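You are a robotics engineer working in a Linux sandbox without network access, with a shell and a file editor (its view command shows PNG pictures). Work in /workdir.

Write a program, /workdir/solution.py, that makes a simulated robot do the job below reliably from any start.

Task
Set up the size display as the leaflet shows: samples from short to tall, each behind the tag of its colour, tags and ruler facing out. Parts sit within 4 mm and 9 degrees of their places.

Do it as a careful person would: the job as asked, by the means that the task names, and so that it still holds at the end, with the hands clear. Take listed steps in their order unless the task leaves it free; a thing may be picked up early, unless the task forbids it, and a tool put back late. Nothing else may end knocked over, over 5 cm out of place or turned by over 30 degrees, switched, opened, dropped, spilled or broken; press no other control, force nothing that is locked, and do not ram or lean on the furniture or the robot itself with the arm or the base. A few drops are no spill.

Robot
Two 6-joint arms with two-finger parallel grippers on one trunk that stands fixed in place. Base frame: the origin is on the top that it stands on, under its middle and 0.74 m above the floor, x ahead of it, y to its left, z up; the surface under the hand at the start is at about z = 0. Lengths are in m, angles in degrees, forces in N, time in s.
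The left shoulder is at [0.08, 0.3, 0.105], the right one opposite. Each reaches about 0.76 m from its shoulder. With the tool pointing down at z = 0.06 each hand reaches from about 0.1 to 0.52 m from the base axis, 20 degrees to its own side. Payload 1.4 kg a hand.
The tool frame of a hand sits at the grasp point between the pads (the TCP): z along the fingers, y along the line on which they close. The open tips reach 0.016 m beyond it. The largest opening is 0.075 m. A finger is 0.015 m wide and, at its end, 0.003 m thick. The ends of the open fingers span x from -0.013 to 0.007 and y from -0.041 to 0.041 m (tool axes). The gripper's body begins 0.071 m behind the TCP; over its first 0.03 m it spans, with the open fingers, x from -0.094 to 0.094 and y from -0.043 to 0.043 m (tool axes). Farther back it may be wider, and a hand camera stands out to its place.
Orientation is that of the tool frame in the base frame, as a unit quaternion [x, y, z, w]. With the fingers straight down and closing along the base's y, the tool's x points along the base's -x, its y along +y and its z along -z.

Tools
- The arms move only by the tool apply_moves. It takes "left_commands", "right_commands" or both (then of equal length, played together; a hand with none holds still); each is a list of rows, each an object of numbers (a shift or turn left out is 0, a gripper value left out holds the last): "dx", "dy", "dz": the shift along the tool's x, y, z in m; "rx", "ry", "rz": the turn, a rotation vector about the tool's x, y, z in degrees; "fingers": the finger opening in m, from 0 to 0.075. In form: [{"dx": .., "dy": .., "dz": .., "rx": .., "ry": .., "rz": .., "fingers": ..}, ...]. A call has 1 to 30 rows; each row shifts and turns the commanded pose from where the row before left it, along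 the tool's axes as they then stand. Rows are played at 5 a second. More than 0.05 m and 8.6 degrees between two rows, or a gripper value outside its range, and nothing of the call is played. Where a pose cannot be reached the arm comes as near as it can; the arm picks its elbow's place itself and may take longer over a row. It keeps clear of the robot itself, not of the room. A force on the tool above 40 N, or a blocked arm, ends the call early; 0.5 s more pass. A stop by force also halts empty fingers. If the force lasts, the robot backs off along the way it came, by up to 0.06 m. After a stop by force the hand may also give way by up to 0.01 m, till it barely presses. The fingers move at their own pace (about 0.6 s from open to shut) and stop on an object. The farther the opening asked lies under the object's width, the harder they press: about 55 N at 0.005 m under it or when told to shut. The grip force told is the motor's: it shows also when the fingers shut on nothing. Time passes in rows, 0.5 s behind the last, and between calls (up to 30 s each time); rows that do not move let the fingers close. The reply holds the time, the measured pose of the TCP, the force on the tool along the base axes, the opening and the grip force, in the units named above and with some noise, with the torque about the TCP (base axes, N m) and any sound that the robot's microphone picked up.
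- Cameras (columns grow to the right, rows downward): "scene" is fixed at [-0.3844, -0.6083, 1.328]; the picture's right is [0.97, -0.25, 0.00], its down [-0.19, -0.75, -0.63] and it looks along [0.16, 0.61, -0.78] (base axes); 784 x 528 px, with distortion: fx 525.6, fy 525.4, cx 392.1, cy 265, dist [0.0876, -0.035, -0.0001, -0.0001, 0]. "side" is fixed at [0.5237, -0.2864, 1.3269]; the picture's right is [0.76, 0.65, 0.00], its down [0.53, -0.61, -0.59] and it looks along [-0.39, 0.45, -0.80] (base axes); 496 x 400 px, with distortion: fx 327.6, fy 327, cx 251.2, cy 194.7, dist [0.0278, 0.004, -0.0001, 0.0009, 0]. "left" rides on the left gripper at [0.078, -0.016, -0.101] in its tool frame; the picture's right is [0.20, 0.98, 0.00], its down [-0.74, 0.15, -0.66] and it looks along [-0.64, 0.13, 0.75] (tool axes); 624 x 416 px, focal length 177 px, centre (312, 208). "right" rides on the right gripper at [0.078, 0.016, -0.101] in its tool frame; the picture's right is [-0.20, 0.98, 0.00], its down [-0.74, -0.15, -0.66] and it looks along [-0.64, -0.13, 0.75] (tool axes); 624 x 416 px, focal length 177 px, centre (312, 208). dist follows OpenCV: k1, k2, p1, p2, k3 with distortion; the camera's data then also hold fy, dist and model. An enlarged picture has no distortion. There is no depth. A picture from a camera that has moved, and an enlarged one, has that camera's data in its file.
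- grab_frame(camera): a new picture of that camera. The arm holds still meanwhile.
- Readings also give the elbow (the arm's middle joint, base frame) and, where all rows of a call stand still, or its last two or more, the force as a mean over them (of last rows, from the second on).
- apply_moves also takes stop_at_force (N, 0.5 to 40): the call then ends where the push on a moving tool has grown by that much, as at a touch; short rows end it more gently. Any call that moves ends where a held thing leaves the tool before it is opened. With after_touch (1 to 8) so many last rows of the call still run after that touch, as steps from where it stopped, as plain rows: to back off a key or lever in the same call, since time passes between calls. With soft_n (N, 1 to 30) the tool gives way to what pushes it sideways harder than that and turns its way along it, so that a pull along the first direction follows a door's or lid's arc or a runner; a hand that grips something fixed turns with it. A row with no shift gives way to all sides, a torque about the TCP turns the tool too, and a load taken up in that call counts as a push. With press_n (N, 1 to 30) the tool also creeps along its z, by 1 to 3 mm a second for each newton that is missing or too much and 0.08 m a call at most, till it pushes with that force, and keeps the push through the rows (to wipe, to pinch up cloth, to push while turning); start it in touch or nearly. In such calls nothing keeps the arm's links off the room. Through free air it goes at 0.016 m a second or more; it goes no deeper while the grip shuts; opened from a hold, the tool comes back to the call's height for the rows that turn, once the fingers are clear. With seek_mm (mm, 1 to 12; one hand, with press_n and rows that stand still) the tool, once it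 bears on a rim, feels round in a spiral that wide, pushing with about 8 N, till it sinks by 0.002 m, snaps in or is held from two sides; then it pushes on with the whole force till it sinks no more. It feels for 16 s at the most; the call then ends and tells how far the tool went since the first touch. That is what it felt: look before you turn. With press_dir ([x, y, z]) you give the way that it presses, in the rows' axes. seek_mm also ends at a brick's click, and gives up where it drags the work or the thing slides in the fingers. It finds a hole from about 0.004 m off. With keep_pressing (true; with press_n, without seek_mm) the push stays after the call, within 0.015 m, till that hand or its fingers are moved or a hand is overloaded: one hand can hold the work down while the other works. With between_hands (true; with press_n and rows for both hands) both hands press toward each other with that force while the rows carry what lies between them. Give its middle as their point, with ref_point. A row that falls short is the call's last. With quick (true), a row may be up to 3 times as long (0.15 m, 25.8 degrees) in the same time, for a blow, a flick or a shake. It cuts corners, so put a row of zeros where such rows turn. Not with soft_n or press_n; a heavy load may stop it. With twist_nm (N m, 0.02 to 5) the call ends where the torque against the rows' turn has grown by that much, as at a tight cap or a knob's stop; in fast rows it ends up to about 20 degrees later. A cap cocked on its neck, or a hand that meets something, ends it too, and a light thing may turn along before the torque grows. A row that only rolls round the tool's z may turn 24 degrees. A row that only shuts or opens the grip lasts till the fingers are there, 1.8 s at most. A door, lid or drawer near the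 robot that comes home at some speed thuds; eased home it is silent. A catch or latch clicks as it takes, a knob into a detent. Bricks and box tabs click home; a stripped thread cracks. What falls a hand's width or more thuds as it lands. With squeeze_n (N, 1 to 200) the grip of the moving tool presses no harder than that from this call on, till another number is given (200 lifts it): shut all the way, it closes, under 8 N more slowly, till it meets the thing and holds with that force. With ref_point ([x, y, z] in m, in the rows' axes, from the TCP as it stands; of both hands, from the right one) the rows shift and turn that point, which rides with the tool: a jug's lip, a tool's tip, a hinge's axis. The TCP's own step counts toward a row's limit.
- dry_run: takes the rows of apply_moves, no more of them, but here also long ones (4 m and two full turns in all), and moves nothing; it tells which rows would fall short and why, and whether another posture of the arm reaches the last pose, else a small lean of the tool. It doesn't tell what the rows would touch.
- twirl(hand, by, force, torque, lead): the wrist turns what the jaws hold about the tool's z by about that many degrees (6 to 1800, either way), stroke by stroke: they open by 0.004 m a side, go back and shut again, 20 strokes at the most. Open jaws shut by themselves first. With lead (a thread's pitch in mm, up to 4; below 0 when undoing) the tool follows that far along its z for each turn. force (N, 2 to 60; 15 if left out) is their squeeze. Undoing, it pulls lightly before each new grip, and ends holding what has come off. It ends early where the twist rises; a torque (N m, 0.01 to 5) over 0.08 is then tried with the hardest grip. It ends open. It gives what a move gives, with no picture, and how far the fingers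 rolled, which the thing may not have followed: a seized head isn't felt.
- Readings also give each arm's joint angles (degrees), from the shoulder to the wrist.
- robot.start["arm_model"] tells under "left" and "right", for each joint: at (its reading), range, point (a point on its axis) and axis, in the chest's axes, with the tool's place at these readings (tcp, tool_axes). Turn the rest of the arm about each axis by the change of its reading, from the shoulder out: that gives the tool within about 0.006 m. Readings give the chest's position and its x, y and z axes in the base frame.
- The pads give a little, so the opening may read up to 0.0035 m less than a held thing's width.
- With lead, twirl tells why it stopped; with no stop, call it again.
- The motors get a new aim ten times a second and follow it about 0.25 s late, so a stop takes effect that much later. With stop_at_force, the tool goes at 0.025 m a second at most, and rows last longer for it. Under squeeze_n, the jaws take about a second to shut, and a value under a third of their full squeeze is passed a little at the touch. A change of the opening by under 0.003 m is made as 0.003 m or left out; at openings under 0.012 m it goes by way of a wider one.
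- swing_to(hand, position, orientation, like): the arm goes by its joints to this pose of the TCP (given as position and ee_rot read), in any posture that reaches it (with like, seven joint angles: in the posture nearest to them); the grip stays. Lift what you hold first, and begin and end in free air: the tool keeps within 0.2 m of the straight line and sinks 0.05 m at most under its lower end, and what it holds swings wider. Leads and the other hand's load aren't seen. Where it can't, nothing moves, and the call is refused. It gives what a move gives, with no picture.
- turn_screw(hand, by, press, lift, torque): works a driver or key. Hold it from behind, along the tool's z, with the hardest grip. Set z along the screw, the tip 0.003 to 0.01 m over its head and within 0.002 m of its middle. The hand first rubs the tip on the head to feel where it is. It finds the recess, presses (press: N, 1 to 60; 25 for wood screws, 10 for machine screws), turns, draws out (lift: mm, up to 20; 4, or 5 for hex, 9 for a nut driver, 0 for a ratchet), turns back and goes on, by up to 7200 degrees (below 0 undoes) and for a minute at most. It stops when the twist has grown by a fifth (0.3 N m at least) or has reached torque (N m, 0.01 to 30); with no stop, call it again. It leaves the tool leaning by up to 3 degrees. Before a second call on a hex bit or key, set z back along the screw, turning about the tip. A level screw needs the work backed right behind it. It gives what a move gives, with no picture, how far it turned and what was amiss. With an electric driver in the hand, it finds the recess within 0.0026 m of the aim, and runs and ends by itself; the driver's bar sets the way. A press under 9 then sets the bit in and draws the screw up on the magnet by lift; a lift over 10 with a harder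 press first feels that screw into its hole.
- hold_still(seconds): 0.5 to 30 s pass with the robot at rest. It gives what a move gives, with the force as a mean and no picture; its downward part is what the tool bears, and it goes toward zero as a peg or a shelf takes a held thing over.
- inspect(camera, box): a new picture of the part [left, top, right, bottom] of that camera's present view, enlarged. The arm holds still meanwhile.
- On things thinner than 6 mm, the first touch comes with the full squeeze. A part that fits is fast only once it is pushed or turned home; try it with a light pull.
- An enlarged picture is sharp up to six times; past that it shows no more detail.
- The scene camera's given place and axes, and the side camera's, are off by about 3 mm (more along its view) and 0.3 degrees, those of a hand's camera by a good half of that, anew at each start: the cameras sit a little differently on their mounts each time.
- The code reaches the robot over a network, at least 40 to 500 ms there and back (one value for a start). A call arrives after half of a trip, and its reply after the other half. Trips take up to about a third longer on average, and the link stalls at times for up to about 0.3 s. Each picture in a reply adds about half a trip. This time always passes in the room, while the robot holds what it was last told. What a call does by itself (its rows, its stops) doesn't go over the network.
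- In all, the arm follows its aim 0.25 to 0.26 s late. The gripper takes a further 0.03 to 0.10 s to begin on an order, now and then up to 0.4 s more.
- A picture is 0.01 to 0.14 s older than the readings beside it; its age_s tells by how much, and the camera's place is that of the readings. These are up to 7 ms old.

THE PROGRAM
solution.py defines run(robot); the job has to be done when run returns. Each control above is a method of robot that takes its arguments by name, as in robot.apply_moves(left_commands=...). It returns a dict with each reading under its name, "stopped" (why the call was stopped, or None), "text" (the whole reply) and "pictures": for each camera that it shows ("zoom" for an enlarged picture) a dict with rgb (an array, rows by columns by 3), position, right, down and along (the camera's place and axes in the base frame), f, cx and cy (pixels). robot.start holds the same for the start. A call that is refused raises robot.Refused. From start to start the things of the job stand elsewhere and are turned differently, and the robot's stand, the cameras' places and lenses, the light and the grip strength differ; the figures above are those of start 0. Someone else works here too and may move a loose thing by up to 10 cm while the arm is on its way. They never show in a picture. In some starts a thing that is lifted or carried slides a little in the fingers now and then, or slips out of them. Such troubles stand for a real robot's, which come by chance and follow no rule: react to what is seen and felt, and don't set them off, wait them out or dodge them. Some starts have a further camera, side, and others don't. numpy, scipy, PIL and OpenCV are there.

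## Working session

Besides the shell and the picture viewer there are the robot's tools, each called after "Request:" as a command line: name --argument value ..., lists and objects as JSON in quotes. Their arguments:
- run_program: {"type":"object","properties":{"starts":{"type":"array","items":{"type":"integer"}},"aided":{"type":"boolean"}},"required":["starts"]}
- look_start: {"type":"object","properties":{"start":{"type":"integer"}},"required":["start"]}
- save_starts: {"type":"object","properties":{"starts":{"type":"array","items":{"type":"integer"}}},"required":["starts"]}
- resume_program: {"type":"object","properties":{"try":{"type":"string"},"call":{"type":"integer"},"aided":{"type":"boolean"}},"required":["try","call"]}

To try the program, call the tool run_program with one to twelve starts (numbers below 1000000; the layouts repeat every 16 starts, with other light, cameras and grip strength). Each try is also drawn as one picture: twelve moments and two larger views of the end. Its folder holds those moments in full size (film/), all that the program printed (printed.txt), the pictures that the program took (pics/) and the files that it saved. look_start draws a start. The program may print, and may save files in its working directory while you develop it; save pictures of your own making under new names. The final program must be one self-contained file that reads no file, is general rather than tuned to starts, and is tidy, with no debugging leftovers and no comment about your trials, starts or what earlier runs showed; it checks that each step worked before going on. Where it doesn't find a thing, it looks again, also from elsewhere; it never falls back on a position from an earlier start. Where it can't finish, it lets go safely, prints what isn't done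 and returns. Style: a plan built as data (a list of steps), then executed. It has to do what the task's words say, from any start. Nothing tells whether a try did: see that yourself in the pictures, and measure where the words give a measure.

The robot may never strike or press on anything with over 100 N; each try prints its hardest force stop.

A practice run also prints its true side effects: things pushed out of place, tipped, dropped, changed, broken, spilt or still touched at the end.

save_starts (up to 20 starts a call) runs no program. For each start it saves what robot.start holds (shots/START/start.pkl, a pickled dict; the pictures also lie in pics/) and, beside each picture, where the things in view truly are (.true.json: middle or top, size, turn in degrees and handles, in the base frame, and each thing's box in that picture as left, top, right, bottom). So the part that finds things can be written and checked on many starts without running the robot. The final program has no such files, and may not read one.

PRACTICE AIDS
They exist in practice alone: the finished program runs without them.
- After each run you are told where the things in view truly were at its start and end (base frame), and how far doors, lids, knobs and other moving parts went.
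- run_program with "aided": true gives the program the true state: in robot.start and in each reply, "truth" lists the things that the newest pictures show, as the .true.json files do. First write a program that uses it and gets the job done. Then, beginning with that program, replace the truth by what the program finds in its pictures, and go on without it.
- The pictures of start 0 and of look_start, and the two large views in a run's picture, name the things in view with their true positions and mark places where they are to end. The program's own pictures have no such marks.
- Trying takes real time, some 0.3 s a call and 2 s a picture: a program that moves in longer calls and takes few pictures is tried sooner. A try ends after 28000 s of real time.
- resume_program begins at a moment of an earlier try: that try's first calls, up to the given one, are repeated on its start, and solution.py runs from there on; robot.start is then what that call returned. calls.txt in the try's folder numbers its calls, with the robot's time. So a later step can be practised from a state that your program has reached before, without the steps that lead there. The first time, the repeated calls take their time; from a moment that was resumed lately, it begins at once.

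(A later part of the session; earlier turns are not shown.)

```bash
cd /workdir; cat src/00_head.py src/30_shapes.py src/40_vision.py
```

```text
"""Set up the size display: plinths, samples from short to tall, ruler and tags.

The hand cameras find the things and, from views of the board, the errors of the arms' readings.
Every part is then looked at, taken, measured in the hand, fitted into its seat and checked.
Lengths are in m and angles in radians; a frame is a 4 x 4 matrix.
"""
import itertools
import re
from contextlib import suppress
from dataclasses import dataclass, field
from functools import cache, cached_property, reduce

import cv2
import numpy as np
from scipy import ndimage
from scipy.optimize import least_squares, linear_sum_assignment
from scipy.sparse.csgraph import dijkstra
from scipy.spatial import ConvexHull
from scipy.spatial.transform import Rotation

MM = 1e-3
DEG = np.pi / 180
X, Y, Z = 0, 1, 2
RANDOM = np.random.default_rng(0)
U = np.array([MM] * 3 + [DEG] * 3)  # dbg


class Failed(Exception):
    """A step did not work; the message says why."""


class Barred(Failed):
    """A move was not made, as the arm would meet the robot's own body."""


class Lost(Failed):
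    """A thing is not where it was thought to be."""

    def __init__(self, thing):
        super().__init__(f"the {thing.name} is not where it was")
        self.thing = thing
# ---------------------------------------------------------------- shapes

# What a pixel can show. Each is one bit, so that a surface may look like several of them.
WOOD, GREEN, DARK, GREY, DUSK, BROWN, RED, PURPLE, YELLOW, ORANGE, TEAL, BLUE, PRINT, SEEN = (1 << bit for bit in range(14))
BLACK = DARK | GREY | DUSK      # black things mirror the lamps and the bench
UP = np.array([0.0, 0, 1])


def outside(beyond):
    """The signed distance from a box, given how far beyond it a point is along each axis."""
    return norm(np.maximum(beyond, 0)) + np.minimum(reduce(np.maximum, np.moveaxis(beyond, -1, 0)), 0)


class Solid:
    """A convex piece of a thing."""

    def __init__(self, corners, colour=0):
        self.corners, self.colour = np.array(corners, float), colour
        self.planes = np.unique(ConvexHull(self.corners).equations.round(7), axis=0)

    def distance(self, points):
        return (points @ self.planes[:, :3].T + self.planes[:, 3]).max(-1)

    @cached_property
    def wires(self):
        """Points on the lines between all corners."""
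        return np.vstack([np.linspace(a, b, int(norm(b - a) / (6 * MM)) + 2) for a, b in itertools.combinations(self.corners, 2)])

    def outline(self, eye):
        return []

    def hides(self, eye, points, margin):
        """Whether the piece, grown by the margin, lies between the eye and each point."""
        at_eye = self.planes[:, :3] @ eye + self.planes[:, 3] - margin
        rate = (points - eye) @ self.planes[:, :3].T
        crossing = -at_eye / np.where(np.abs(rate) < 1e-12, 1e-12, rate)
        return np.where(rate < 0, crossing, 0).max(-1) < np.minimum(np.where(rate < 0, 1, crossing).min(-1), 1)


class Block(Solid):
    def __init__(self, length, width, bottom, top, colour):
        self.half = np.array([length, width, top - bottom]) * MM / 2
        self.middle = UP * (top + bottom) * MM / 2
        super().__init__(self.middle + self.half * list(itertools.product((-1, 1), repeat=3)), colour)

    def distance(self, points):
        return outside(np.abs(points - self.middle) - self.half)

    def outline(self, eye):
        """Points on the silhouette as the eye sees it, with the edges' directions and a way out of the piece."""
        axes, rows = np.eye(3), []
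        for k, a, b in itertools.product(range(3), (-1, 1), (-1, 1)):
            first, second = a * axes[k - 1], b * axes[k - 2]
            middle = self.middle + (first + second) * self.half
            if ((eye - middle) @ first > 0) != ((eye - middle) @ second > 0):
                count = int(np.clip(self.half[k] / (1.5 * MM), 2, 28))
                rows += [(middle + t * self.half * axes[k], axes[k], unit(first + second))
                         for t in (np.arange(count) + 0.5) / count * 1.8 - 0.9]
        return rows


class Rod(Solid):
    def __init__(self, radius, bottom, top, colour):
        self.radius, self.ends = radius * MM, (bottom * MM, top * MM)
        ring = self.radius / np.cos(np.pi / 12) * self.spokes(np.arange(12) * np.pi / 6)
        super().__init__([point + UP * z for point in ring for z in self.ends], colour)
        self.planes[:, 3] += np.where(np.abs(self.planes[:, Z]) < 0.5, 0.035 * self.radius, 0)

    @staticmethod
    def spokes(angles):
        return np.stack([np.cos(angles), np.sin(angles), np.zeros_like(angles)], -1)

    def distance(self, points):
        return outside(np.stack([norm(points[..., :2]) - self.radius,
                                 np.maximum(self.ends[0] - points[..., Z], points[..., Z] - self.ends[1])], -1))

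    def outline(self, eye):
        toward = np.arctan2(eye[Y], eye[X])
        seen = np.arccos(min(self.radius / max(norm(eye[:2]), 1e-9), 1))
        count = int(np.clip((self.ends[1] - self.ends[0]) / (3 * MM), 2, 14))
        rows = [(out * self.radius + UP * z, UP, out) for out in self.spokes(toward + np.array([-seen, seen]))
                for z in np.linspace(*self.ends, count + 2)[1:-1] if seen > 0.2]
        for z, way in zip(self.ends, (-1, 1)):
            for out in self.spokes(toward + (np.arange(24) + 0.5) * np.pi / 12):
                point = out * self.radius + UP * z
                if ((eye - point) @ out > 0) != ((eye[Z] - z) * way > 0):
                    rows.append((point, np.cross(UP, out), unit(out + way * UP)))
        return rows


def square_rim(x, y, length, width, z):
    rows = []
    for out in Rod.spokes(np.arange(4) * np.pi / 2):
        along, half = np.cross(UP, out), np.array([length, width, 0]) / 2
        steps = np.linspace(-0.75, 0.75, 6) if np.abs(along) @ half > 5 else [-0.3, 0, 0.3]
        rows += [((np.array([x, y, z]) + (out + t * along) * half) * MM, along, out) for t in steps]
    return rows


def round_rim(radius, z):
    return [((out * radius + UP * z) * MM, np.cross(UP, out), out) for out in Rod.spokes(np.arange(24) * np.pi / 12)]


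def lattice(xs, ys, zs):
    return np.array(list(itertools.product(xs, ys, zs))) * MM


@dataclass
class Mark:
    """What tells one side of a part from the opposite: points on it that are lighter than some others, by this ratio at least."""
    out: tuple
    light: np.ndarray
    dark: np.ndarray
    ratio: float


@dataclass(eq=False)
class Shape:
    """A thing's pieces, around its upright axis with z = 0 at its foot, and the rims of the holes in its top."""
    solids: list
    rims: list = field(default_factory=list)
    turns: int = 1      # ways to stand that serve equally; 0 for a round thing
    holds: tuple = ()   # heights down to which the fingertips may come to take it (mm)
    band: tuple = ()    # radius and height of the ring at which a round thing's first colour ends (mm)
    mark: Mark = None

    def __post_init__(self):
        self.corners = np.vstack([solid.corners for solid in self.solids])
        self.height = self.corners[:, Z].max()
        self.radius = norm(self.corners[:, :2]).max()
        self.colour, self.middle = self.solids[0].colour, UP * self.height / 2

    def turned(self, axis, angle):
        """A turn about the middle."""
        return shift(*self.middle) @ turn(axis, angle) @ shift(*-self.middle)

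    def distance(self, points):
        return np.min([solid.distance(points) for solid in self.solids], axis=0)

    @cached_property
    def skin(self):
        """Points all over the surface, some 12 mm apart."""
        left = np.vstack([solid.wires for solid in self.solids])
        left, points = np.vstack([self.corners, left[self.distance(left) > -1 * MM]]), []
        while len(left):
            points.append(left[0])
            left = left[norm(left - left[0]) > 12 * MM]
        return np.array(points)

    def edges(self, eye):
        """Points, directions, ways out and inner colours (0 at a rim) of the edges that the eye sees."""
        rows = [(*row, solid.colour) for solid in self.solids for row in solid.outline(eye)]
        rows += [(*row, 0) for row in self.rims if eye[Z] > self.height]
        points, _, out, _ = (np.array(column) for column in zip(*rows))
        keep = np.ones(len(points), bool)
        for solid in self.solids if len(self.solids) > 1 else ():
            keep &= ~solid.hides(eye, eye + 3 * (points + 1.0 * MM * out - eye), 0.0)
        rows = list(itertools.compress(rows, keep))
        if self.band and norm(eye[:2]) > 3 * self.radius:
            rows += [((out * self.band[0] + UP * self.band[1]) * MM, np.cross(UP, out), UP, self.colour)
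                     for out in Rod.spokes(np.arctan2(eye[Y], eye[X]) + np.linspace(-0.8, 0.8, 10))]
        return [np.array(column) for column in zip(*rows)]


PLACES = [-85 + 53 * k for k in range(5)]      # along the board and the rack, from the ruler's end (mm)
RULER_PLACE = -135
BOARD = Shape([Block(320, 110, 0, 28, GREEN)],
              [row for x in PLACES for row in square_rim(x, 20, 37.15, 37.15, 28) + square_rim(x, -40, 37.1, 4.9, 28)]
              + square_rim(RULER_PLACE, 20, 28.9, 3.6, 28))
RACK = Shape([Block(320, 40, 0, 24, BROWN)], turns=2)
RACK_SEATS = [shift(RULER_PLACE * MM, 0, 4 * MM)] + [shift(x * MM, 0, 12 * MM) for x in PLACES]
TRAY = Shape([Block(180, 100, 0, 20, BROWN)], turns=2)
LEAFLET = Shape([Block(420, 1, 0, 297, PRINT),     # the sheet and the easel behind it, before they lean back
                 Solid([(x * MM, y * MM, z * MM) for x in (-145, 145) for y, z in ((2, 5), (2, 292), (170, 90))])])
LEAFLET_LEAN = turn(X, -27 * DEG)
HOLE = Mark((0, 0, 1), lattice((-14, -11, 11, 14), (-14, -11, 11, 14), [28]), lattice(range(-6, 7, 4), range(-6, 7, 4), [28]), 1.5)
TICKS = Mark((0, -1, 0), lattice((10.5, 12), [-1.5], range(30, 160, 6)), lattice((2, 5), [-1.5], range(30, 160, 6)), 1.1)
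LABEL = Mark((0, -1, 0), lattice(range(-12, 13, 6), [-2], (19, 22, 32, 34)), lattice(range(-12, 13, 6), [-2], (5, 9, 13.5)), 1.6)
PLINTH = Shape([Block(36, 36, 0, 28, BLACK)], round_rim(11.5, 28), turns=4, holds=(14,), mark=HOLE)
RULER = Shape([Block(28, 3, 0, 165, RED)], holds=(75, 95, 115), mark=TICKS)
SAMPLES = {     # from short to tall
    "key light": Shape([Rod(11, 0, 37, PURPLE), Rod(12.9, 42, 54, BLACK)], turns=0, holds=(37,), band=(11, 37.2)),
    "pill capsule": Shape([Rod(11, 0, 47, YELLOW), Rod(12, 48, 59, YELLOW), Rod(4, 59, 68, YELLOW)],
                          turns=0, holds=(43,), band=(12.6, 47.6)),
    "match case": Shape([Rod(11, 0, 65, ORANGE), Rod(14.3, 66, 83, ORANGE)], turns=0, holds=(64,), band=(14.3, 66)),
    "monocular": Shape([Rod(11, 0, 28, TEAL), Rod(13, 34, 76, TEAL), Rod(10.6, 76, 88, BLACK), Rod(12.5, 92, 99, BLACK)],
                       turns=0, holds=(56,), band=(13, 76)),
    "penlight": Shape([Rod(11, 0, 28, BLUE), Rod(9.3, 34, 92, BLUE), Rod(12, 102, 122, BLACK)],
                      turns=0, holds=(101,), band=(9.3, 92.4)),
}
TAGS = {name: Shape([Block(36, 4, 0, 40, shape.colour)], holds=(20,), mark=LABEL) for name, shape in SAMPLES.items()}

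# A finger, in mm: its outline in the tool's x and z, with its thickness there; and the gripper's body.
FINGER = [(-1, 16, 2.5), (11, 16, 2.5), (-15, 0, 4), (-33, -20, 11), (-58, -40, 19), (11, -55, 26), (-98, -53, 26),
          (-98, -70, 26), (11, -70, 26)]
FINGERS = {s: Solid([(x * MM, s * y * MM, z * MM) for x, z, thick in FINGER for y in (0, thick)]) for s in (-1, 1)}
BODY = Solid(lattice((-98, 11), (-50, 50), (-200, -62)))
UPPER_ARM = Shape([Block(78, 52, 0, 264, 0)])
FOREARM = Shape([Block(320, 70, -40, 100, 0)])
SHOULDER = Shape([Block(102, 42, -105, 43, 0)])
MOUNTS = {"left": twist(np.r_[np.array([77.8, -16.2, -100.6]) * MM, np.array([-34.35, -27.95, 74.72]) * DEG]),
          "right": twist(np.r_[np.array([77.9, 16.3, -99.9]) * MM, np.array([-29.5, -36.25, 96.85]) * DEG])}


@dataclass(eq=False)
class Thing:
    name: str
    shape: Shape
    pose: np.ndarray = None
    berth: float = 0.0      # extra room to leave round it
    fallen: bool = False    # if so, it may not be the way round that it is taken for

    def distance(self, points):
        return self.shape.distance(apply(inv(self.pose), points))

    def hides(self, eye, points, margin):
        back = inv(self.pose)
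        return np.any([solid.hides(apply(back, eye), apply(back, points), margin) for solid in self.shape.solids], axis=0)


class Group:
    """A holder and the things that stand in it, as one shape in the holder's frame."""

    def __init__(self, things):
        self.members = [Thing(thing.name, thing.shape, inv(things[0].pose) @ thing.pose) for thing in things]
        self.corners = np.vstack([apply(member.pose, member.shape.corners) for member in self.members])

    def edges(self, eye):
        rows = []
        for member in self.members:
            points, along, out, colours = member.shape.edges(apply(inv(member.pose), eye))
            points, along, out = apply(member.pose, points), along @ member.pose[:3, :3].T, out @ member.pose[:3, :3].T
            keep = np.ones(len(points), bool)
            for other in self.members:
                if other is not member:
                    keep &= ~other.hides(eye, points + 2 * MM * unit(eye - points), 1 * MM)
            rows.append((points[keep], along[keep], out[keep], colours[keep]))
        return [np.concatenate(column) for column in zip(*rows)]
# ---------------------------------------------------------------- pictures

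LOOKS = [   # hue in degrees, saturation, value
    (WOOD, (32, 52), (0.16, 0.6), (70, 999)), (WOOD, (32, 85), (0.07, 0.4), (200, 999)),
    (GREEN, (88, 185), (0.07, 0.36), (70, 999)), (BROWN, (8, 32), (0.1, 0.58), (35, 180)),
    (DARK, (0, 359.99), (0, 0.5), (0, 72)), (GREY, (0, 359.99), (0, 0.12), (50, 999)),
    (DUSK, (28, 44), (0.3, 0.68), (0, 90)),
    (RED, (335, 14), (0.48, 1), (35, 999)), (ORANGE, (12, 29), (0.55, 1), (55, 999)),
    (YELLOW, (34, 64), (0.56, 1), (55, 999)), (TEAL, (100, 198), (0.22, 1), (20, 999)),
    (TEAL, (55, 170), (0.15, 1), (20, 115)), (BLUE, (205, 248), (0.33, 1), (25, 999)),
    (PURPLE, (255, 350), (0.14, 0.75), (25, 999))]
BLANK = {"rgb": np.zeros((416, 624, 3), np.uint8), "f": 177.0, "cx": 312.0, "cy": 208.0}


def colours_of(rgb, gains):
    """What each pixel of a picture looks like."""
    balanced = np.where(rgb < 250, np.minimum(rgb * gains, 255), 255).astype(np.float32)
    hue, saturation, value = cv2.split(cv2.cvtColor(cv2.GaussianBlur(balanced, (0, 0), 0.7), cv2.COLOR_RGB2HSV))
    bits = np.zeros(hue.shape, np.uint16)
    for colour, (first, last), (palest, fullest), (darkest, brightest) in LOOKS:
        bits[((hue - first) % 360 <= (last - first) % 360) & (saturation >= palest) & (saturation <= fullest)
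             & (value >= darkest) & (value <= brightest)] |= colour
    pen = np.ones((11, 11), np.uint8)
    pale = ((saturation < 0.15) & (value > 110)).astype(np.uint8)
    sheet = cv2.morphologyEx(cv2.morphologyEx(pale, cv2.MORPH_CLOSE, pen), cv2.MORPH_OPEN, pen) > 0
    ink = sheet & (cv2.morphologyEx(value, cv2.MORPH_BLACKHAT, pen) > 0.1 * value)
    printed = sheet & (cv2.blur(ink.astype(np.float32), (25, 25)) > 0.02)
    return np.where(printed, bits & ~np.uint16(WOOD) | PRINT, bits)


def whiteness(pictures):
    """The gains that make the pale things in these pictures (wall, paper) grey."""
    pixels = np.vstack([rgb[::6, ::6].reshape(-1, 3) for rgb in pictures]).astype(float)
    pixels = pixels[(pixels.max(1) > 90) & (pixels.max(1) < 250)]
    gains = np.ones(3)
    for spread in (0.3, 0.18, 0.12):
        balanced = pixels * gains
        pale = np.median((pixels / pixels.mean(1, keepdims=True))[np.ptp(balanced, axis=1) < spread * balanced.max(1)], 0)
        gains = 1 / pale
    return gains


class View:
    """A picture from a hand's camera, with the arm's state when it was taken."""

    def __init__(self, arm, picture=BLANK, q=None):
        self.arm, self.q, self.pull, self.width = arm, arm.read if q is None else q, arm.aim - arm.read, arm.width
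        self.rgb, self.f, self.centre = picture["rgb"], picture["f"], np.array([picture["cx"], picture["cy"]])
        self.size = np.array(self.rgb.shape[1::-1])
        self.locate()

    @cached_property
    def colours(self):
        return colours_of(self.rgb, self.arm.gains)

    def locate(self):
        """Work out where the camera was, and the pieces of the robot that may stand in its way."""
        upper, _, _, self.tool = self.arm.true_links(self.q, self.pull)
        self.camera = self.tool @ self.arm.mount()
        self.blinds = [(finger, self.tool @ shift(y=s * self.width / 2)) for s, finger in FINGERS.items()]
        self.blinds += [(BODY, self.tool), (UPPER_ARM.solids[0], upper), (SHOULDER.solids[0], standing(*upper[:2, 3], self.q[0], upper[Z, 3]))]
        self.__dict__.pop("looks", None)

    def project(self, points, camera=None):
        camera = self.camera if camera is None else camera
        x, y, z = np.moveaxis(np.tensordot(points - camera[:3, 3], camera[:3, :3], 1), -1, 0)
        ahead = z > 0.01
        scale = self.f / np.maximum(z, 0.01)
        return np.stack([np.where(ahead, side * scale + middle, -1e4) for side, middle in zip((x, y), self.centre)], -1)

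    def inside(self, uv, border=0):
        return ((uv > border) & (uv < self.size - border)).all(-1)

    def at(self, image, uv):
        u, v = (np.clip(uv[..., k], 0, self.size[k] - 1).astype(int) for k in (0, 1))
        return image.take(v * self.size[0] + u)

    @cached_property
    def looks(self):
        """The colours of the pixels, all marked SEEN, but none where the robot covers them or on the border."""
        covered = np.zeros(self.rgb.shape[:2], np.uint8)
        for solid, frame in self.blinds:
            uv = self.project(apply(frame, solid.wires))
            if self.inside(uv, -5000).any():
                cv2.fillConvexPoly(covered, cv2.convexHull(uv[self.inside(uv, -5000)].astype(np.int32)), 1)
        clear = ndimage.maximum_filter(covered, int(0.05 * self.f) | 1) == 0
        return np.pad(((self.colours | SEEN) * clear)[1:-1, 1:-1], 1)

    def shows(self, points):
        return self.at(self.looks, self.project(points))

    def hidden(self, points, things, margin=2 * MM):
        eye = self.camera[:3, 3]
        points = points + 2.5 * margin * unit(eye - points)
        hidden = np.zeros(len(points), bool)
        for solid, frame in self.blinds:
            back = inv(frame)
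            hidden |= solid.hides(apply(back, eye), apply(back, points), 2.5 * MM)
        for thing in things:
            hidden |= thing.hides(eye, points, margin)
        return hidden

    def find_edges(self, shape, pose, reach, things, lenient=False):
        """Where the shape's edges really lie, sought up to `reach` pixels across them; if lenient, also where they glare.

        Gives for each edge point in sight its offset in pixels (NaN where none is found), and how
        that offset changes with a twist of the pose.
        """
        points, along, out, colours = shape.edges(apply(inv(pose), self.camera[:3, 3]))
        uv = self.project(apply(pose, points))
        keep = self.inside(uv, 4)
        keep[keep] = ~self.hidden(apply(pose, points[keep]), things)
        if not keep.any():
            return np.zeros(0), np.zeros((0, 6))
        points, along, out, colours, uv = points[keep], along[keep], out[keep], colours[keep], uv[keep]
        slopes = np.stack([self.project(apply(pose, points + 1e-5 * axis)) - uv for axis in np.eye(3)], -1) / 1e-5
        tangent = unit(np.einsum("nij,nj->ni", slopes, along))
        normal = tangent[:, ::-1] * [1, -1]
        normal *= np.where(np.einsum("ni,nij,nj->n", normal, slopes, out) < 0, -1, 1)[:, None]
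        steps = np.arange(-reach - 4, reach + 4.01, 0.5)
        line = uv[:, None] + normal[:, None] * steps[:, None]
        profile = sum(cv2.remap(self.rgb, (line + side * tangent[:, None] - 0.5).astype(np.float32), None,
                                cv2.INTER_LINEAR, borderMode=cv2.BORDER_REPLICATE).astype(np.float32) for side in (-1, 0, 1))
        change = ndimage.gaussian_filter1d(profile / 3, 1.6, axis=1, order=1) * 2
        rim = colours[:, None] == 0
        strength = np.where(rim, np.maximum(change.mean(-1), 0), norm(change))
        own = ndimage.uniform_filter1d((self.at(self.colours, line) & colours[:, None] > 0).astype(float), 5, axis=1)
        fitting = np.where(rim, 1, np.maximum(np.roll(own, 5, 1) * (1 - 0.75 * np.roll(own, -5, 1)), 0.14 * lenient))
        peaks = (strength >= np.roll(strength, 1, 1)) & (strength > np.roll(strength, -1, 1)) & (np.abs(steps) <= reach)
        score = peaks * fitting * np.sqrt(strength) * (strength > 2) * np.exp(-(steps / reach) ** 2) * self.inside(line, 2)
        rows, best = np.arange(len(uv)), np.clip(score.argmax(1), 1, len(steps) - 2)
        before, top, after = (strength[rows, best + k] for k in (-1, 0, 1))
        offsets = steps[best] + 0.25 * (before - after) / np.minimum(before - 2 * top + after, -1e-6)
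        pull = np.einsum("ni,nij->nj", normal, slopes)
        return np.where(score[rows, best] > 0.3, offsets, np.nan), np.hstack([pull, np.cross(points, pull)])


def zoom(arm, box):
    return View(arm, arm.robot.inspect(camera=arm.hand, box=[int(edge) for edge in box])["pictures"]["zoom"])


def look(arm, points=None):
    """A new view from the arm's camera: all of it, or the part around these points, enlarged."""
    if points is None:
        return View(arm, arm.robot.grab_frame(camera=arm.hand)["pictures"][arm.hand])
    whole = View(arm)
    uv = np.clip(whole.project(points), 0, whole.size)
    size = 2 * np.ceil(np.clip((np.ptp(uv, axis=0) + 12) / [6, 4], 20, 104).max()) * np.array([3, 2])
    corner = np.clip((uv.min(0) + uv.max(0) - size) // 2, 0, whole.size - size)
    return zoom(arm, (*corner, *corner + size))


@dataclass
class Fit:
    pose: np.ndarray
    sought: int             # how many of the shape's edge points are in sight
    count: int              # how many of them lie on edges of the pictures
    knowledge: np.ndarray = None    # what the pictures tell of the pose's twist, as an inverse covariance

    @property
    def support(self):
        return self.count / max(self.sought, 1)


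def fit(shape, views, pose, spread, things=(), reach=8 * MM, slack=0.0, lenient=False):
    """Move the pose till the shape's edges lie on those in the views.

    `spread` is how far off it is likely to be (a twist's covariance, or its six standard deviations), `reach`
    how far edges are sought at first, and `slack` how well the views agree with each other.
    """
    anchor = pose
    prior = np.diag(1 / np.square(spread)) if np.ndim(spread) == 1 else inv(spread)
    for shrink in (1, 0.7, 0.45, 0.25, 0.12, 0.0):
        offsets, slopes, widths = [], [], []
        for view in views:
            scale = view.f / norm(pose[:3, 3] - view.camera[:3, 3])
            pixels = max(2.5, (reach * shrink + 1.5 * slack) * scale)
            found, slope = view.find_edges(shape, pose, min(pixels, 70), things, lenient)
            offsets.append(found), slopes.append(slope), widths.append(np.full(len(found), pixels / 4))
        offsets, slopes, widths = np.concatenate(offsets), np.vstack(slopes), np.concatenate(widths)
        sought, found = len(offsets), np.isfinite(offsets)
        offsets, slopes, widths = offsets[found], slopes[found], widths[found]
        step, away = np.zeros(6), untwist(inv(anchor) @ pose)
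        for softness in (3, 2, 1.4, 1, 1):
            misfit = offsets - slopes @ step
            weights = 1 / (1 + (misfit / (softness * widths)) ** 2) ** 2 / (2 * widths) ** 2
            knowledge = slopes.T * weights @ slopes
            step = np.linalg.solve(knowledge + prior, slopes.T @ (weights * offsets) - prior @ away)
        pose = pose @ twist(step)
    return Fit(pose, sought, int((np.abs(offsets - slopes @ step) < 2 * widths).sum()), knowledge)


def best_of(fits, bonus):
    """The fit that the pictures bear out best; the first, which is the expected one, gets a bonus."""
    return max(fits, key=lambda seen: seen.count * seen.support ** 2 * (bonus if seen is fits[0] else 1))
```

```bash
cd /workdir; cat src/45_search.py src/55_scene.py
```

```text
# ---------------------------------------------------------------- finding things

CELL = 5 * MM
GRID = np.stack(np.meshgrid(np.arange(-0.05, 0.78, CELL), np.arange(-1.2, 1.2, CELL), [0.0], indexing="ij"), -1)[:, :, 0]


def tally(views, points, colour):
    """How many views show the colour at each point, and how many have the point in sight."""
    shown = np.array([view.shows(points) for view in views])
    return [np.count_nonzero(shown & wanted, axis=0) for wanted in (colour, SEEN)]


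def votes(views, points, colour):
    agree, asked = tally(views, points, colour)
    return agree / (asked + 1)


def matches(maps, template, yaws):
    """How well a template (a function of x and y, with a layer for each map) matches at each cell and yaw."""
    span = np.arange(-60, 61) * CELL
    offsets = np.stack(np.meshgrid(span, span, indexing="ij"), -1)
    return np.stack([sum(cv2.filter2D(image.astype(np.float32), -1, layer, borderType=cv2.BORDER_CONSTANT) for image, layer
                         in zip(maps, template(*np.moveaxis(offsets @ turn(Z, yaw)[:2, :2], -1, 0)))) for yaw in yaws], -1)


def best_match(scores, yaws):
    i, j, k = np.unravel_index(scores.argmax(), scores.shape)
    return standing(*GRID[i, j, :2], yaws[k])


def best_oblong(image, shape):
    """Where the top of a block covers most of a map over GRID, with least of it around."""
    def template(x, y):
        beyond = np.maximum(np.abs(x) - shape.solids[0].half[X], np.abs(y) - shape.solids[0].half[Y])
        inner, ring = beyond < 0, (beyond >= 0) & (beyond < 0.025)
        return [inner / inner.sum() - 0.6 * ring / ring.sum()]

    yaws = np.arange(0, 180, 3) * DEG
    return best_match(matches([image], template, yaws), yaws)


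def best_views(views, shape, pose, things, count=6):
    """The views that show most of a thing at this pose."""
    points = apply(pose, (shape.corners[::3] + shape.corners.mean(0)) / 2)
    worth = []
    for view in views:
        seen = view.shows(points) > 0
        if seen.any():
            seen &= ~view.hidden(points, things)
        ray = points[0] - view.camera[:3, 3]
        slant = min(norm(unit(ray)[:2]), 0.55) ** 2     # from straight above, things glare and their sides fade
        worth.append(seen.mean() ** 2 * np.sqrt(view.f) / norm(ray) * slant)
    return [views[k] for k in np.argsort(worth)[::-1][:count] if worth[k] > 0]


def sliding(pose, along, yaw, up=0.3 * MM, tilt=0.1 * DEG):
    """The covariance of the twist of a thing that may have slid and turned on a level top."""
    return spread_in(shift(*-pose[:3, 3]) @ pose, [along, along, up, tilt, tilt, yaw])


def settle(shape, views, pose, things, reach=10 * MM, yaw=10 * DEG, loose=False):
    """Fit a thing that rests near this pose to the views that show it best; if loose, its height and lean are less certain."""
    views = best_views(views, shape, pose, things)
    if not views:
        return Fit(pose, 0, 0)
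    play = (2.5 * MM, 1.5 * DEG) if loose else ()
    return fit(shape, views, pose, sliding(pose, reach, yaw, *play), things, reach, slack=2 * MM)


def borne_out(shape, views, pose, things):
    """The fit at this very pose, given that each view may be a little off by itself."""
    fits = [fit(shape, [view], pose, [1.5 * MM] * 3 + [0.7 * DEG] * 3, things, 3 * MM, lenient=True)
            for view in best_views(views, shape, pose, things)]
    return Fit(pose, sum(seen.sought for seen in fits), sum(seen.count for seen in fits))


def relief(things, points):
    """The height of whatever stands at the places of these points."""
    heights = np.zeros(points.shape[:-1])
    for thing in things:
        levels = apply(thing.pose, thing.shape.corners)[:, Z]
        heights = np.maximum(heights, levels.max() * (thing.distance(points * [1, 1, 0] + UP * levels.mean()) < 0))
    return heights


def search(shape, views, rest, things, allowed, tries=5):
    """Fits of a thing that rests in this way on one of the allowed cells, the best first."""
    body = apply(rest, np.vstack([solid.corners for solid in shape.solids if solid.colour == shape.colour]))
    rest = shift(*-body.mean(0)[:2]) @ rest
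    low, high = body[:, Z].min(), body[:, Z].max()
    ground, scores = GRID + UP * relief(things, GRID)[..., None], []
    allowed = allowed & (ground[..., Z] < BOARD.height + 5 * MM)
    for colour in (DARK, DARK | GREY) if shape.colour == BLACK else (shape.colour,):
        image = np.zeros(allowed.shape)
        image[allowed] = np.mean([votes(views, ground[allowed] + UP * (low + t * (high - low)), colour) for t in (0.3, 0.55, 0.8)], 0)
        about = ndimage.uniform_filter(image, 17) / (ndimage.uniform_filter(allowed * 1.0, 17) + 1e-6)
        scores.append(ndimage.gaussian_filter(image, 1) - about * (1.5 if colour & DARK else 0.5))
    image = np.max(scores, axis=0)
    peaks = (image == ndimage.maximum_filter(image, 7)) & (image > 0.06) & allowed
    for thing in things:
        peaks[peaks] = thing.distance(ground[peaks] + UP * (low + high) / 2) > 1 * MM
    yaws = np.arange(0, 360, 30) if lying(rest) else np.arange(0, 360 // shape.turns, 30) if shape.turns else [0]
    fits = []
    for x, y, z in ground[peaks][np.argsort(-image[peaks])[:tries]]:
        fits.append(max((settle(shape, views, standing(x, y, yaw * DEG, z) @ rest, things,
                                yaw=15 * DEG if len(yaws) > 1 else 1e-4, loose=lying(rest)) for yaw in yaws), key=merit))
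    return sorted(fits, key=merit, reverse=True)


def tumbles(shape, views, middle, things, count=12000):
    """The poses that best match the views' colours, out of many in which a part may have landed near a point."""
    turned = twist(np.pad(Rotation.random(count, random_state=RANDOM).as_rotvec(), ((0, 0), (3, 0))))
    turned[::2] = turn(Z, RANDOM.uniform(-np.pi, np.pi, count // 2)) @ RANDOM.choice(rests(shape), count // 2)
    turned[:, :3, 3] = RANDOM.normal(middle, 8 * MM + 0.2 * shape.height, (count, 3)) - turned[:, :3, :3] @ shape.middle
    skin = apply(turned, shape.skin)
    near = [thing for thing in things if thing.distance(middle) < 0.1]
    poses = shift(z=(relief(near, skin) - skin[..., Z]).max(1)) @ turned
    shares = [votes(views, apply(poses, 0.8 * solid.corners + 0.2 * solid.corners.mean(0)), solid.colour).mean(1) for solid in shape.solids]
    worth, best = np.average(shares, 0, [np.ptp(solid.corners[:, Z]) for solid in shape.solids]), []
    for kind in (0, 1):
        best += list(poses[kind::2][np.argsort(-worth[kind::2])[:10]])
    return best


def float_fit(shape, views, pose, things):
    """Fit a part that may lean on something, so that nothing is known of how it rests."""
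    for reach in (12 * MM, 6 * MM):
        spread = spread_in(shift(*-apply(pose, shape.middle)) @ pose, [reach] * 3 + [20 * reach] * 3)
        pose = fit(shape, views, pose, spread, things, reach, slack=1.5 * MM, lenient=reach < 10 * MM).pose
    return pose


def right_way_round(shape, views, pose, expected, things):
    """Of the poses with this outline, the one in which the part's mark shows or, failing that, the one nearest to the expected."""
    def evidence(view, pose):
        shades = []
        for points in (apply(pose, mark.light), apply(pose, mark.dark)):
            points = points[(view.shows(points) > 0) & ~view.hidden(points, things, 0.3 * MM)]
            if len(points) < 4 or unit(view.camera[:3, 3] - points[0]) @ pose[:3, :3] @ mark.out < 0.3:
                return 0.0
            shades.append(view.at(view.rgb.min(-1), view.project(points)).mean() + 8)
        return np.clip(np.log(shades[0] / shades[1]) / np.log(mark.ratio) - 1, -1, 1)

    def worth(pose):
        foot = shape.corners[shape.corners[:, Z] < 1 * MM]
        return sum(evidence(view, pose) for view in views) - 2 * norm(apply(pose, foot) - apply(expected, foot)).mean()

    mark = shape.mark
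    return max([pose] + [pose @ shape.turned(axis, np.pi) for axis in (X, Y, Z)], key=worth) if mark else pose


def rests(shape):
    """The ways in which a part may have come to rest: standing, or lying on its side."""
    radius = (shape.solids[0].corners[:, Y].max() + shape.corners[:, Y].max()) / 2
    return [np.eye(4), turn(X, np.pi / 2) @ shift(y=radius)]


def merit(seen):
    return seen.support * seen.count / (seen.count + 15)


def find_leaflets(views, things):
    """A leaflet is a leaning sheet of print with none beside, above or below it."""
    heights = np.array([-0.03, 0.03, 0.09, 0.15, 0.21, 0.26, 0.33])      # along the sheet
    levels = apply(LEAFLET_LEAN, UP * heights[:, None])

    def template(x, y):
        for height, (_, back, _) in zip(heights, levels):
            line = np.abs(y - back) < CELL
            sheet, beside = line & (np.abs(x) < 0.2), line & (np.abs(x) > 0.22) & (np.abs(x) < 0.27)
            yield (sheet / sheet.sum() - 0.7 * beside / beside.sum()) / 5 if 0 < height < 0.297 else -0.3 * sheet / sheet.sum()

    yaws, found = np.arange(-102, -77, 3) * DEG, []
    scores = matches([votes(views, GRID + UP * z, PRINT) for z in levels[:, Z]], template, yaws)
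    while scores.max() > 0.35:
        pose = best_match(scores, yaws)
        scores[norm(GRID - pose[:3, 3]) < 0.35] = 0
        rough = [settle(LEAFLET, views, pose @ LEAFLET_LEAN @ shift(x), things, 50 * MM, 4 * DEG) for x in (0, -0.07, 0.07, -0.14, 0.14)]
        seen = max((settle(LEAFLET, views, seen.pose, things, 25 * MM, 4 * DEG) for seen in rough), key=merit)
        print("  leaflet", seen.pose[:2, 3] / MM, round(heading(seen.pose) / DEG), round(seen.support, 2), seen.count)  # dbg
        if seen.support > 0.42:
            found.append(Thing("leaflet", LEAFLET, seen.pose, berth=8 * MM))
    return found
# ---------------------------------------------------------------- the scene

FOOTPRINTS = [Thing("arm's foot", Shape([Block(74, 204, 0, 12, DARK)]), shift(0.06, 0.3 * side)) for side in SIDES.values()]
FOOTPRINTS.append(Thing("mast's foot", Shape([Rod(62, 0, 70, DARK)]), np.eye(4)))
CLUTTER_CELL = 2 * CELL
BENCH = Thing("bench", None, np.eye(4))
SURE = 0.5      # the merit of a fit that needs no second look
PROVEN = 0.7    # and of one that near views bear out


@dataclass
class Seat:
    """Where a part's foot is to rest, in the frame of a holder, and how deep that lies."""
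    holder: Thing
    local: np.ndarray
    depth: float

    @property
    def pose(self):
        return self.holder.pose @ self.local

    def has(self, part):
        off = inv(self.pose) @ part.pose
        askew = np.abs(np.angle(np.exp(1j * heading(off) * part.shape.turns))) / max(part.shape.turns, 1)
        return norm(off[:2, 3]) < 3.5 * MM and abs(off[Z, 3]) < 3 * MM and max(lean(off), askew) < 7 * DEG


class Scene:
    """Where the things of the job are, and how far each point is from everything else on the bench."""

    def __init__(self, arms, views, board):
        self.arms = arms
        self.board = Thing("display board", BOARD, board)
        self.things = [self.board]
        self.doubts = []      # parts that were only glimpsed
        self.wide = [view for view in views if view.f < 200]
        self.things += find_leaflets(self.wide, self.things)
        self.find_rack(views)
        self.find_tray(views)
        for name, shape in [*SAMPLES.items(), ("plinth", PLINTH)]:
            self.find_parts(name, shape, views)
        self.map_clutter()

    def others(self, *things):
        return [thing for thing in self.things if thing not in things]

    def like(self, shape):
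        return [thing for thing in self.things if thing.shape is shape]

    def holder_of(self, part):
        """What a part stands in, if anything."""
        foot = part.pose[:3, 3] + UP * 3 * MM
        holders = [thing for thing in self.others(part) if part.shape.holds and thing.distance(foot) < 0]
        return max(holders, key=lambda thing: thing.pose[Z, 3], default=None)

    def depth_of(self, part):
        holder = self.holder_of(part)
        return holder.pose[Z, 3] + holder.shape.height - part.pose[Z, 3] if holder else 0.0

    def with_contents(self, holder):
        inside = [thing for thing in self.others(holder) if self.holder_of(thing) is holder]
        return [holder] + [thing for inner in inside for thing in self.with_contents(inner)]

    def move(self, holder, pose):
        """Give a thing a new pose, along with whatever stands in it."""
        change = pose @ inv(holder.pose)
        for thing in self.with_contents(holder):
            thing.pose = change @ thing.pose

    def find_rack(self, views):
        """The rack, with the ruler and the tags in it."""
        def likeness(shape, pose):
            x, y, z = np.meshgrid(np.linspace(-13, 13, 5), [-3, 0, 3], np.linspace(0.55, 0.98, 6) * shape.height / MM)
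            return votes(views, apply(pose, np.stack([x, y, z], -1).reshape(-1, 3) * MM), shape.colour).mean()

        lit = BROWN | RED | PURPLE | YELLOW | ORANGE | TEAL | BLUE
        top = GRID + UP * RACK.height
        image = np.minimum(votes(views, top, lit), 3 * ndimage.uniform_filter(votes(views, top, BROWN), 7))
        pose = best_oblong(image, RACK)
        pose = max(pose, pose @ turn(Z, np.pi), key=lambda end: likeness(RULER, end @ RACK_SEATS[0]))
        things = [Thing("tag rack", RACK, pose), Thing("ruler", RULER, pose @ RACK_SEATS[0])]
        for _ in range(3):
            scores = np.array([[likeness(shape, pose @ seat) for seat in RACK_SEATS[1:]] for shape in TAGS.values()])
            things[2:] = [Thing(f"{name}'s tag", shape, things[0].pose @ RACK_SEATS[1 + k])
                          for (name, shape), k in zip(TAGS.items(), linear_sum_assignment(-scores)[1])]
            seen = settle(Group(things), views, pose, self.things, yaw=2 * DEG)
            print("  rack", scores.max(1).round(2), round(seen.support, 2), seen.count, untwist(inv(pose) @ seen.pose) / U)  # dbg
            pose = seen.pose
        if seen.support > 0.3:
            self.things += things
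            self.move(things[0], pose)

    def free(self, *ignore):
        """The cells of GRID on which no known thing stands."""
        return np.min([thing.distance(GRID + UP * 0.005) for thing in self.others(*ignore) + FOOTPRINTS], axis=0) > 5 * MM

    def find_tray(self, views):
        near = self.free() & (norm(GRID - self.board.pose[:3, 3]) < 0.38)
        tray = settle(TRAY, views, best_oblong(votes(views, GRID + UP * TRAY.height, BROWN) * near, TRAY), self.things, yaw=2 * DEG)
        print("  tray", round(tray.support, 2))  # dbg
        if tray.support > 0.4:
            self.things.append(Thing("tray", TRAY, tray.pose))

    def missing(self, shape):
        return (len(PLACES) if shape is PLINTH else 1) - len(self.like(shape))

    def glimpses(self, shape, views, ways, cells, count):
        """The likeliest fits, no two at one place, of a part that rests in one of these ways on these cells or in the tray."""
        cells = cells & (norm(GRID - self.board.pose[:3, 3]) < 0.62) & (np.min([thing.distance(GRID) for thing in FOOTPRINTS], 0) > 5 * MM)
        fits = [seen for rest in ways for seen in search(shape, views, rest, self.things, cells, count)]
        for tray in self.like(TRAY) if not shape.turns else ():
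            inside = search(shape, views, shift(z=5 * MM), self.others(tray), tray.distance(GRID + UP * 0.01) < -8 * MM, 1)
            fits += [seen for seen in inside if tray.distance(seen.pose[:3, 3] + UP * 5 * MM) < -8 * MM]
        fits.sort(key=merit, reverse=True)
        middles = np.array([apply(seen.pose, shape.middle) for seen in fits])
        print("   glimpses", [(round(merit(f), 2), (m / MM).round().tolist()) for f, m in zip(fits[:count], middles)])  # dbg
        return [seen for k, seen in enumerate(fits) if (norm(middles[:k] - middles[k]) > 0.03).all()][:count]

    def find_parts(self, name, shape, views):
        """Search for the parts of this shape where they stand at first: on the bench and in the tray."""
        for seen in self.glimpses(shape, views, [np.eye(4)], self.free(), 2 * self.missing(shape) + 3):
            sure = self.missing(shape) and merit(seen) > SURE
            (self.things if sure else self.doubts).append(Thing(name, shape, seen.pose))

    def map_clutter(self):
        """Whatever else stands about: space counts as taken up to where rays to the bare bench pass."""
        ground = GRID[::2, ::2]
        known = np.min([thing.distance(ground + UP * 0.005) for thing in self.things + FOOTPRINTS], axis=0) < 14 * MM
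        backdrop = np.full(known.shape, WOOD)
        for leaflet in self.like(LEAFLET):
            local = apply(inv(leaflet.pose @ inv(LEAFLET_LEAN)), ground)
            known |= (np.abs(local[..., X]) < 0.225) & (local[..., Y] > -0.02) & (local[..., Y] < 0.2)
            backdrop[(np.abs(local[..., X]) < 0.225) & (np.abs(local[..., Y]) < 0.08)] |= PRINT
        self.taken = np.zeros(ground.shape[:2] + (50,), bool)
        column = ~known & (ground[..., X] > -0.03)
        for level in range(27):
            agree, asked = tally(self.wide, ground[column] + UP * level * CLUTTER_CELL, backdrop[column])
            column[column] = agree < np.clip(0.2 * asked, 0.9, 1.9)
            self.taken[..., level] = column
        self.keep_clutter(True)

    def keep_clutter(self, cells):
        self.taken &= ndimage.binary_opening(self.taken[..., 0] & cells, np.ones((2, 2)))[..., None]
        self.clutter = (ndimage.distance_transform_edt(~self.taken) - 0.5).astype(np.float32) * CLUTTER_CELL

    def clutter_distance(self, points):
        cells = np.moveaxis((points - GRID[0, 0]) / CLUTTER_CELL, -1, 0)
        return ndimage.map_coordinates(self.clutter, cells, order=1, mode="nearest")

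    def open_spots(self, count=5):
        """Places on the bare bench, with much room round them and within easy reach."""
        ground = GRID[::2, ::2].reshape(-1, 3)
        room = np.min([thing.distance(ground + UP * 0.01) for thing in self.things + FOOTPRINTS] + [self.clutter_distance(ground)], axis=0)
        reach = np.min([np.abs(norm((ground - arm.foot[:3, 3])[:, :2]) - 0.25) for arm in self.arms], axis=0)
        worth = np.minimum(room, 0.09) - 0.2 * reach - 0.05 * norm(ground - self.board.pose[:3, 3]) - (ground[:, X] < 0.1)
        spots = []
        for _ in range(count):
            spots.append(ground[worth.argmax()])
            worth[norm(ground - spots[-1]) < 0.08] = -np.inf
        return spots

    def stops_for(self, part, *seats):
        """Where a part can wait for a new grip: standing on the bench or, if it is thin, in a slot; else lying on the bench."""
        shape, others, stops = part.shape, self.others(part), []
        ways = [turn(Z, yaw * DEG) @ shift(*-apply(rest, shape.middle)[:2]) @ rest for rest in rests(shape)[1:] for yaw in range(0, 360, 30)]
        if shape.turns == 1:
            slots = [*seats] + [Seat(rack, local, RACK.height - local[Z, 3]) for rack in self.like(RACK)
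                                for local in (RACK_SEATS[:1] if shape is RULER else RACK_SEATS[1:])]
            stops = [Seat(slot.holder, slot.local @ turn(Z, yaw), slot.depth) for slot in slots for yaw in (0, np.pi)
                     if all(norm((slot.pose - thing.pose)[:3, 3]) > 0.01 for thing in self.others(part, slot.holder))]
            ways += [way @ turn(Z, np.pi) for way in ways]
        else:
            ways[:0] = turn(Z, np.arange(3 if shape.turns else 1) * 30 * DEG)
        for way, spot in itertools.product(ways, self.open_spots()):
            skin = apply(shift(*spot) @ way, shape.skin)
            if min(self.clutter_distance(skin).min(), *(thing.distance(skin).min() for thing in others + FOOTPRINTS)) > 15 * MM:
                stops.append(Seat(BENCH, shift(*spot) @ way, 0.0))
        return stops

    def watch(self, view, carried=()):
        """Notice if the bare bench or board shows where a thing should stand."""
        for thing in self.things:
            if thing.shape.turns != 1 and norm(thing.pose[:3, 3] - view.camera[:3, 3]) < 0.45:
                points = apply(thing.pose, thing.shape.skin[thing.shape.skin[:, Z] > self.depth_of(thing)])
                shown = view.shows(points) * ~view.hidden(points, self.others(thing) + list(carried))
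                if np.mean(shown & (WOOD | GREEN) > 0) > 0.65 and np.mean(shown & thing.shape.colour > 0) < 0.04:
                    raise Lost(thing)

    def admit(self, thing, pose):
        """Enter a thing where it has been found, in place of any clutter there."""
        if thing in self.things:
            self.move(thing, pose)
        else:
            thing.pose = pose
            self.things.append(thing)
        self.keep_clutter(thing.distance(GRID[::2, ::2] + UP * 0.005) > 14 * MM)

    def find_holder(self, holder, views, radius):
        """Search these views for the board or the rack within the radius of where it was; tells whether it is there."""
        group = self.with_contents(holder)
        shape, others = Group(group), self.others(*group)
        colours = reduce(int.__or__, [member.shape.colour for member in group])
        near = self.free(*group) & (norm(GRID - holder.pose[:3, 3] * [1, 1, 0]) < radius + holder.shape.radius)
        pose = best_oblong(votes(views, GRID + UP * holder.shape.height, colours) * near, holder.shape)
        fits = [settle(shape, views, way, others, yaw=2 * DEG) for way in (holder.pose, pose, pose @ turn(Z, np.pi))]
        seen = max(fits, key=merit)
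        proof = merit(borne_out(shape, views, seen.pose, others))
        print("  again", holder.name, [round(merit(f), 2) for f in fits], round(proof, 2), untwist(inv(holder.pose) @ seen.pose) / U)  # dbg
        if proof > PROVEN or merit(seen) > SURE:
            self.admit(holder, seen.pose)
            return True
        return False

    def identify(self, part, glimpse, views):
        """Tell from near views whether a lost part is where it was glimpsed, and how it stands, lies or leans there."""
        shape, middle = part.shape, apply(glimpse, part.shape.middle)
        things = [thing for thing in self.things if thing.distance(middle) < 0.2]
        starts = [glimpse] + tumbles(shape, views, middle, things)
        poses = [settle(shape, views, pose, things, yaw=15 * DEG, loose=True).pose for pose in starts[:11]]
        resting = len(poses)
        poses += [float_fit(shape, views, pose, things) for pose in starts[:1] + starts[11:]]
        fits = [borne_out(shape, views, right_way_round(shape, views, pose, part.pose, things), things) for pose in poses]
        seen = max(fits[:resting], key=merit)
        seen = max([seen] + [other for other in fits[resting:] if merit(other) > merit(seen) + 0.08], key=merit)
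        print("  identify", part.name, [round(merit(f), 2) for f in fits], apply(seen.pose, shape.middle) / MM, round(lean(seen.pose) / DEG))  # dbg
        if merit(seen) > PROVEN:
            self.admit(part, seen.pose)
            part.fallen = True
        return merit(seen) > PROVEN
```

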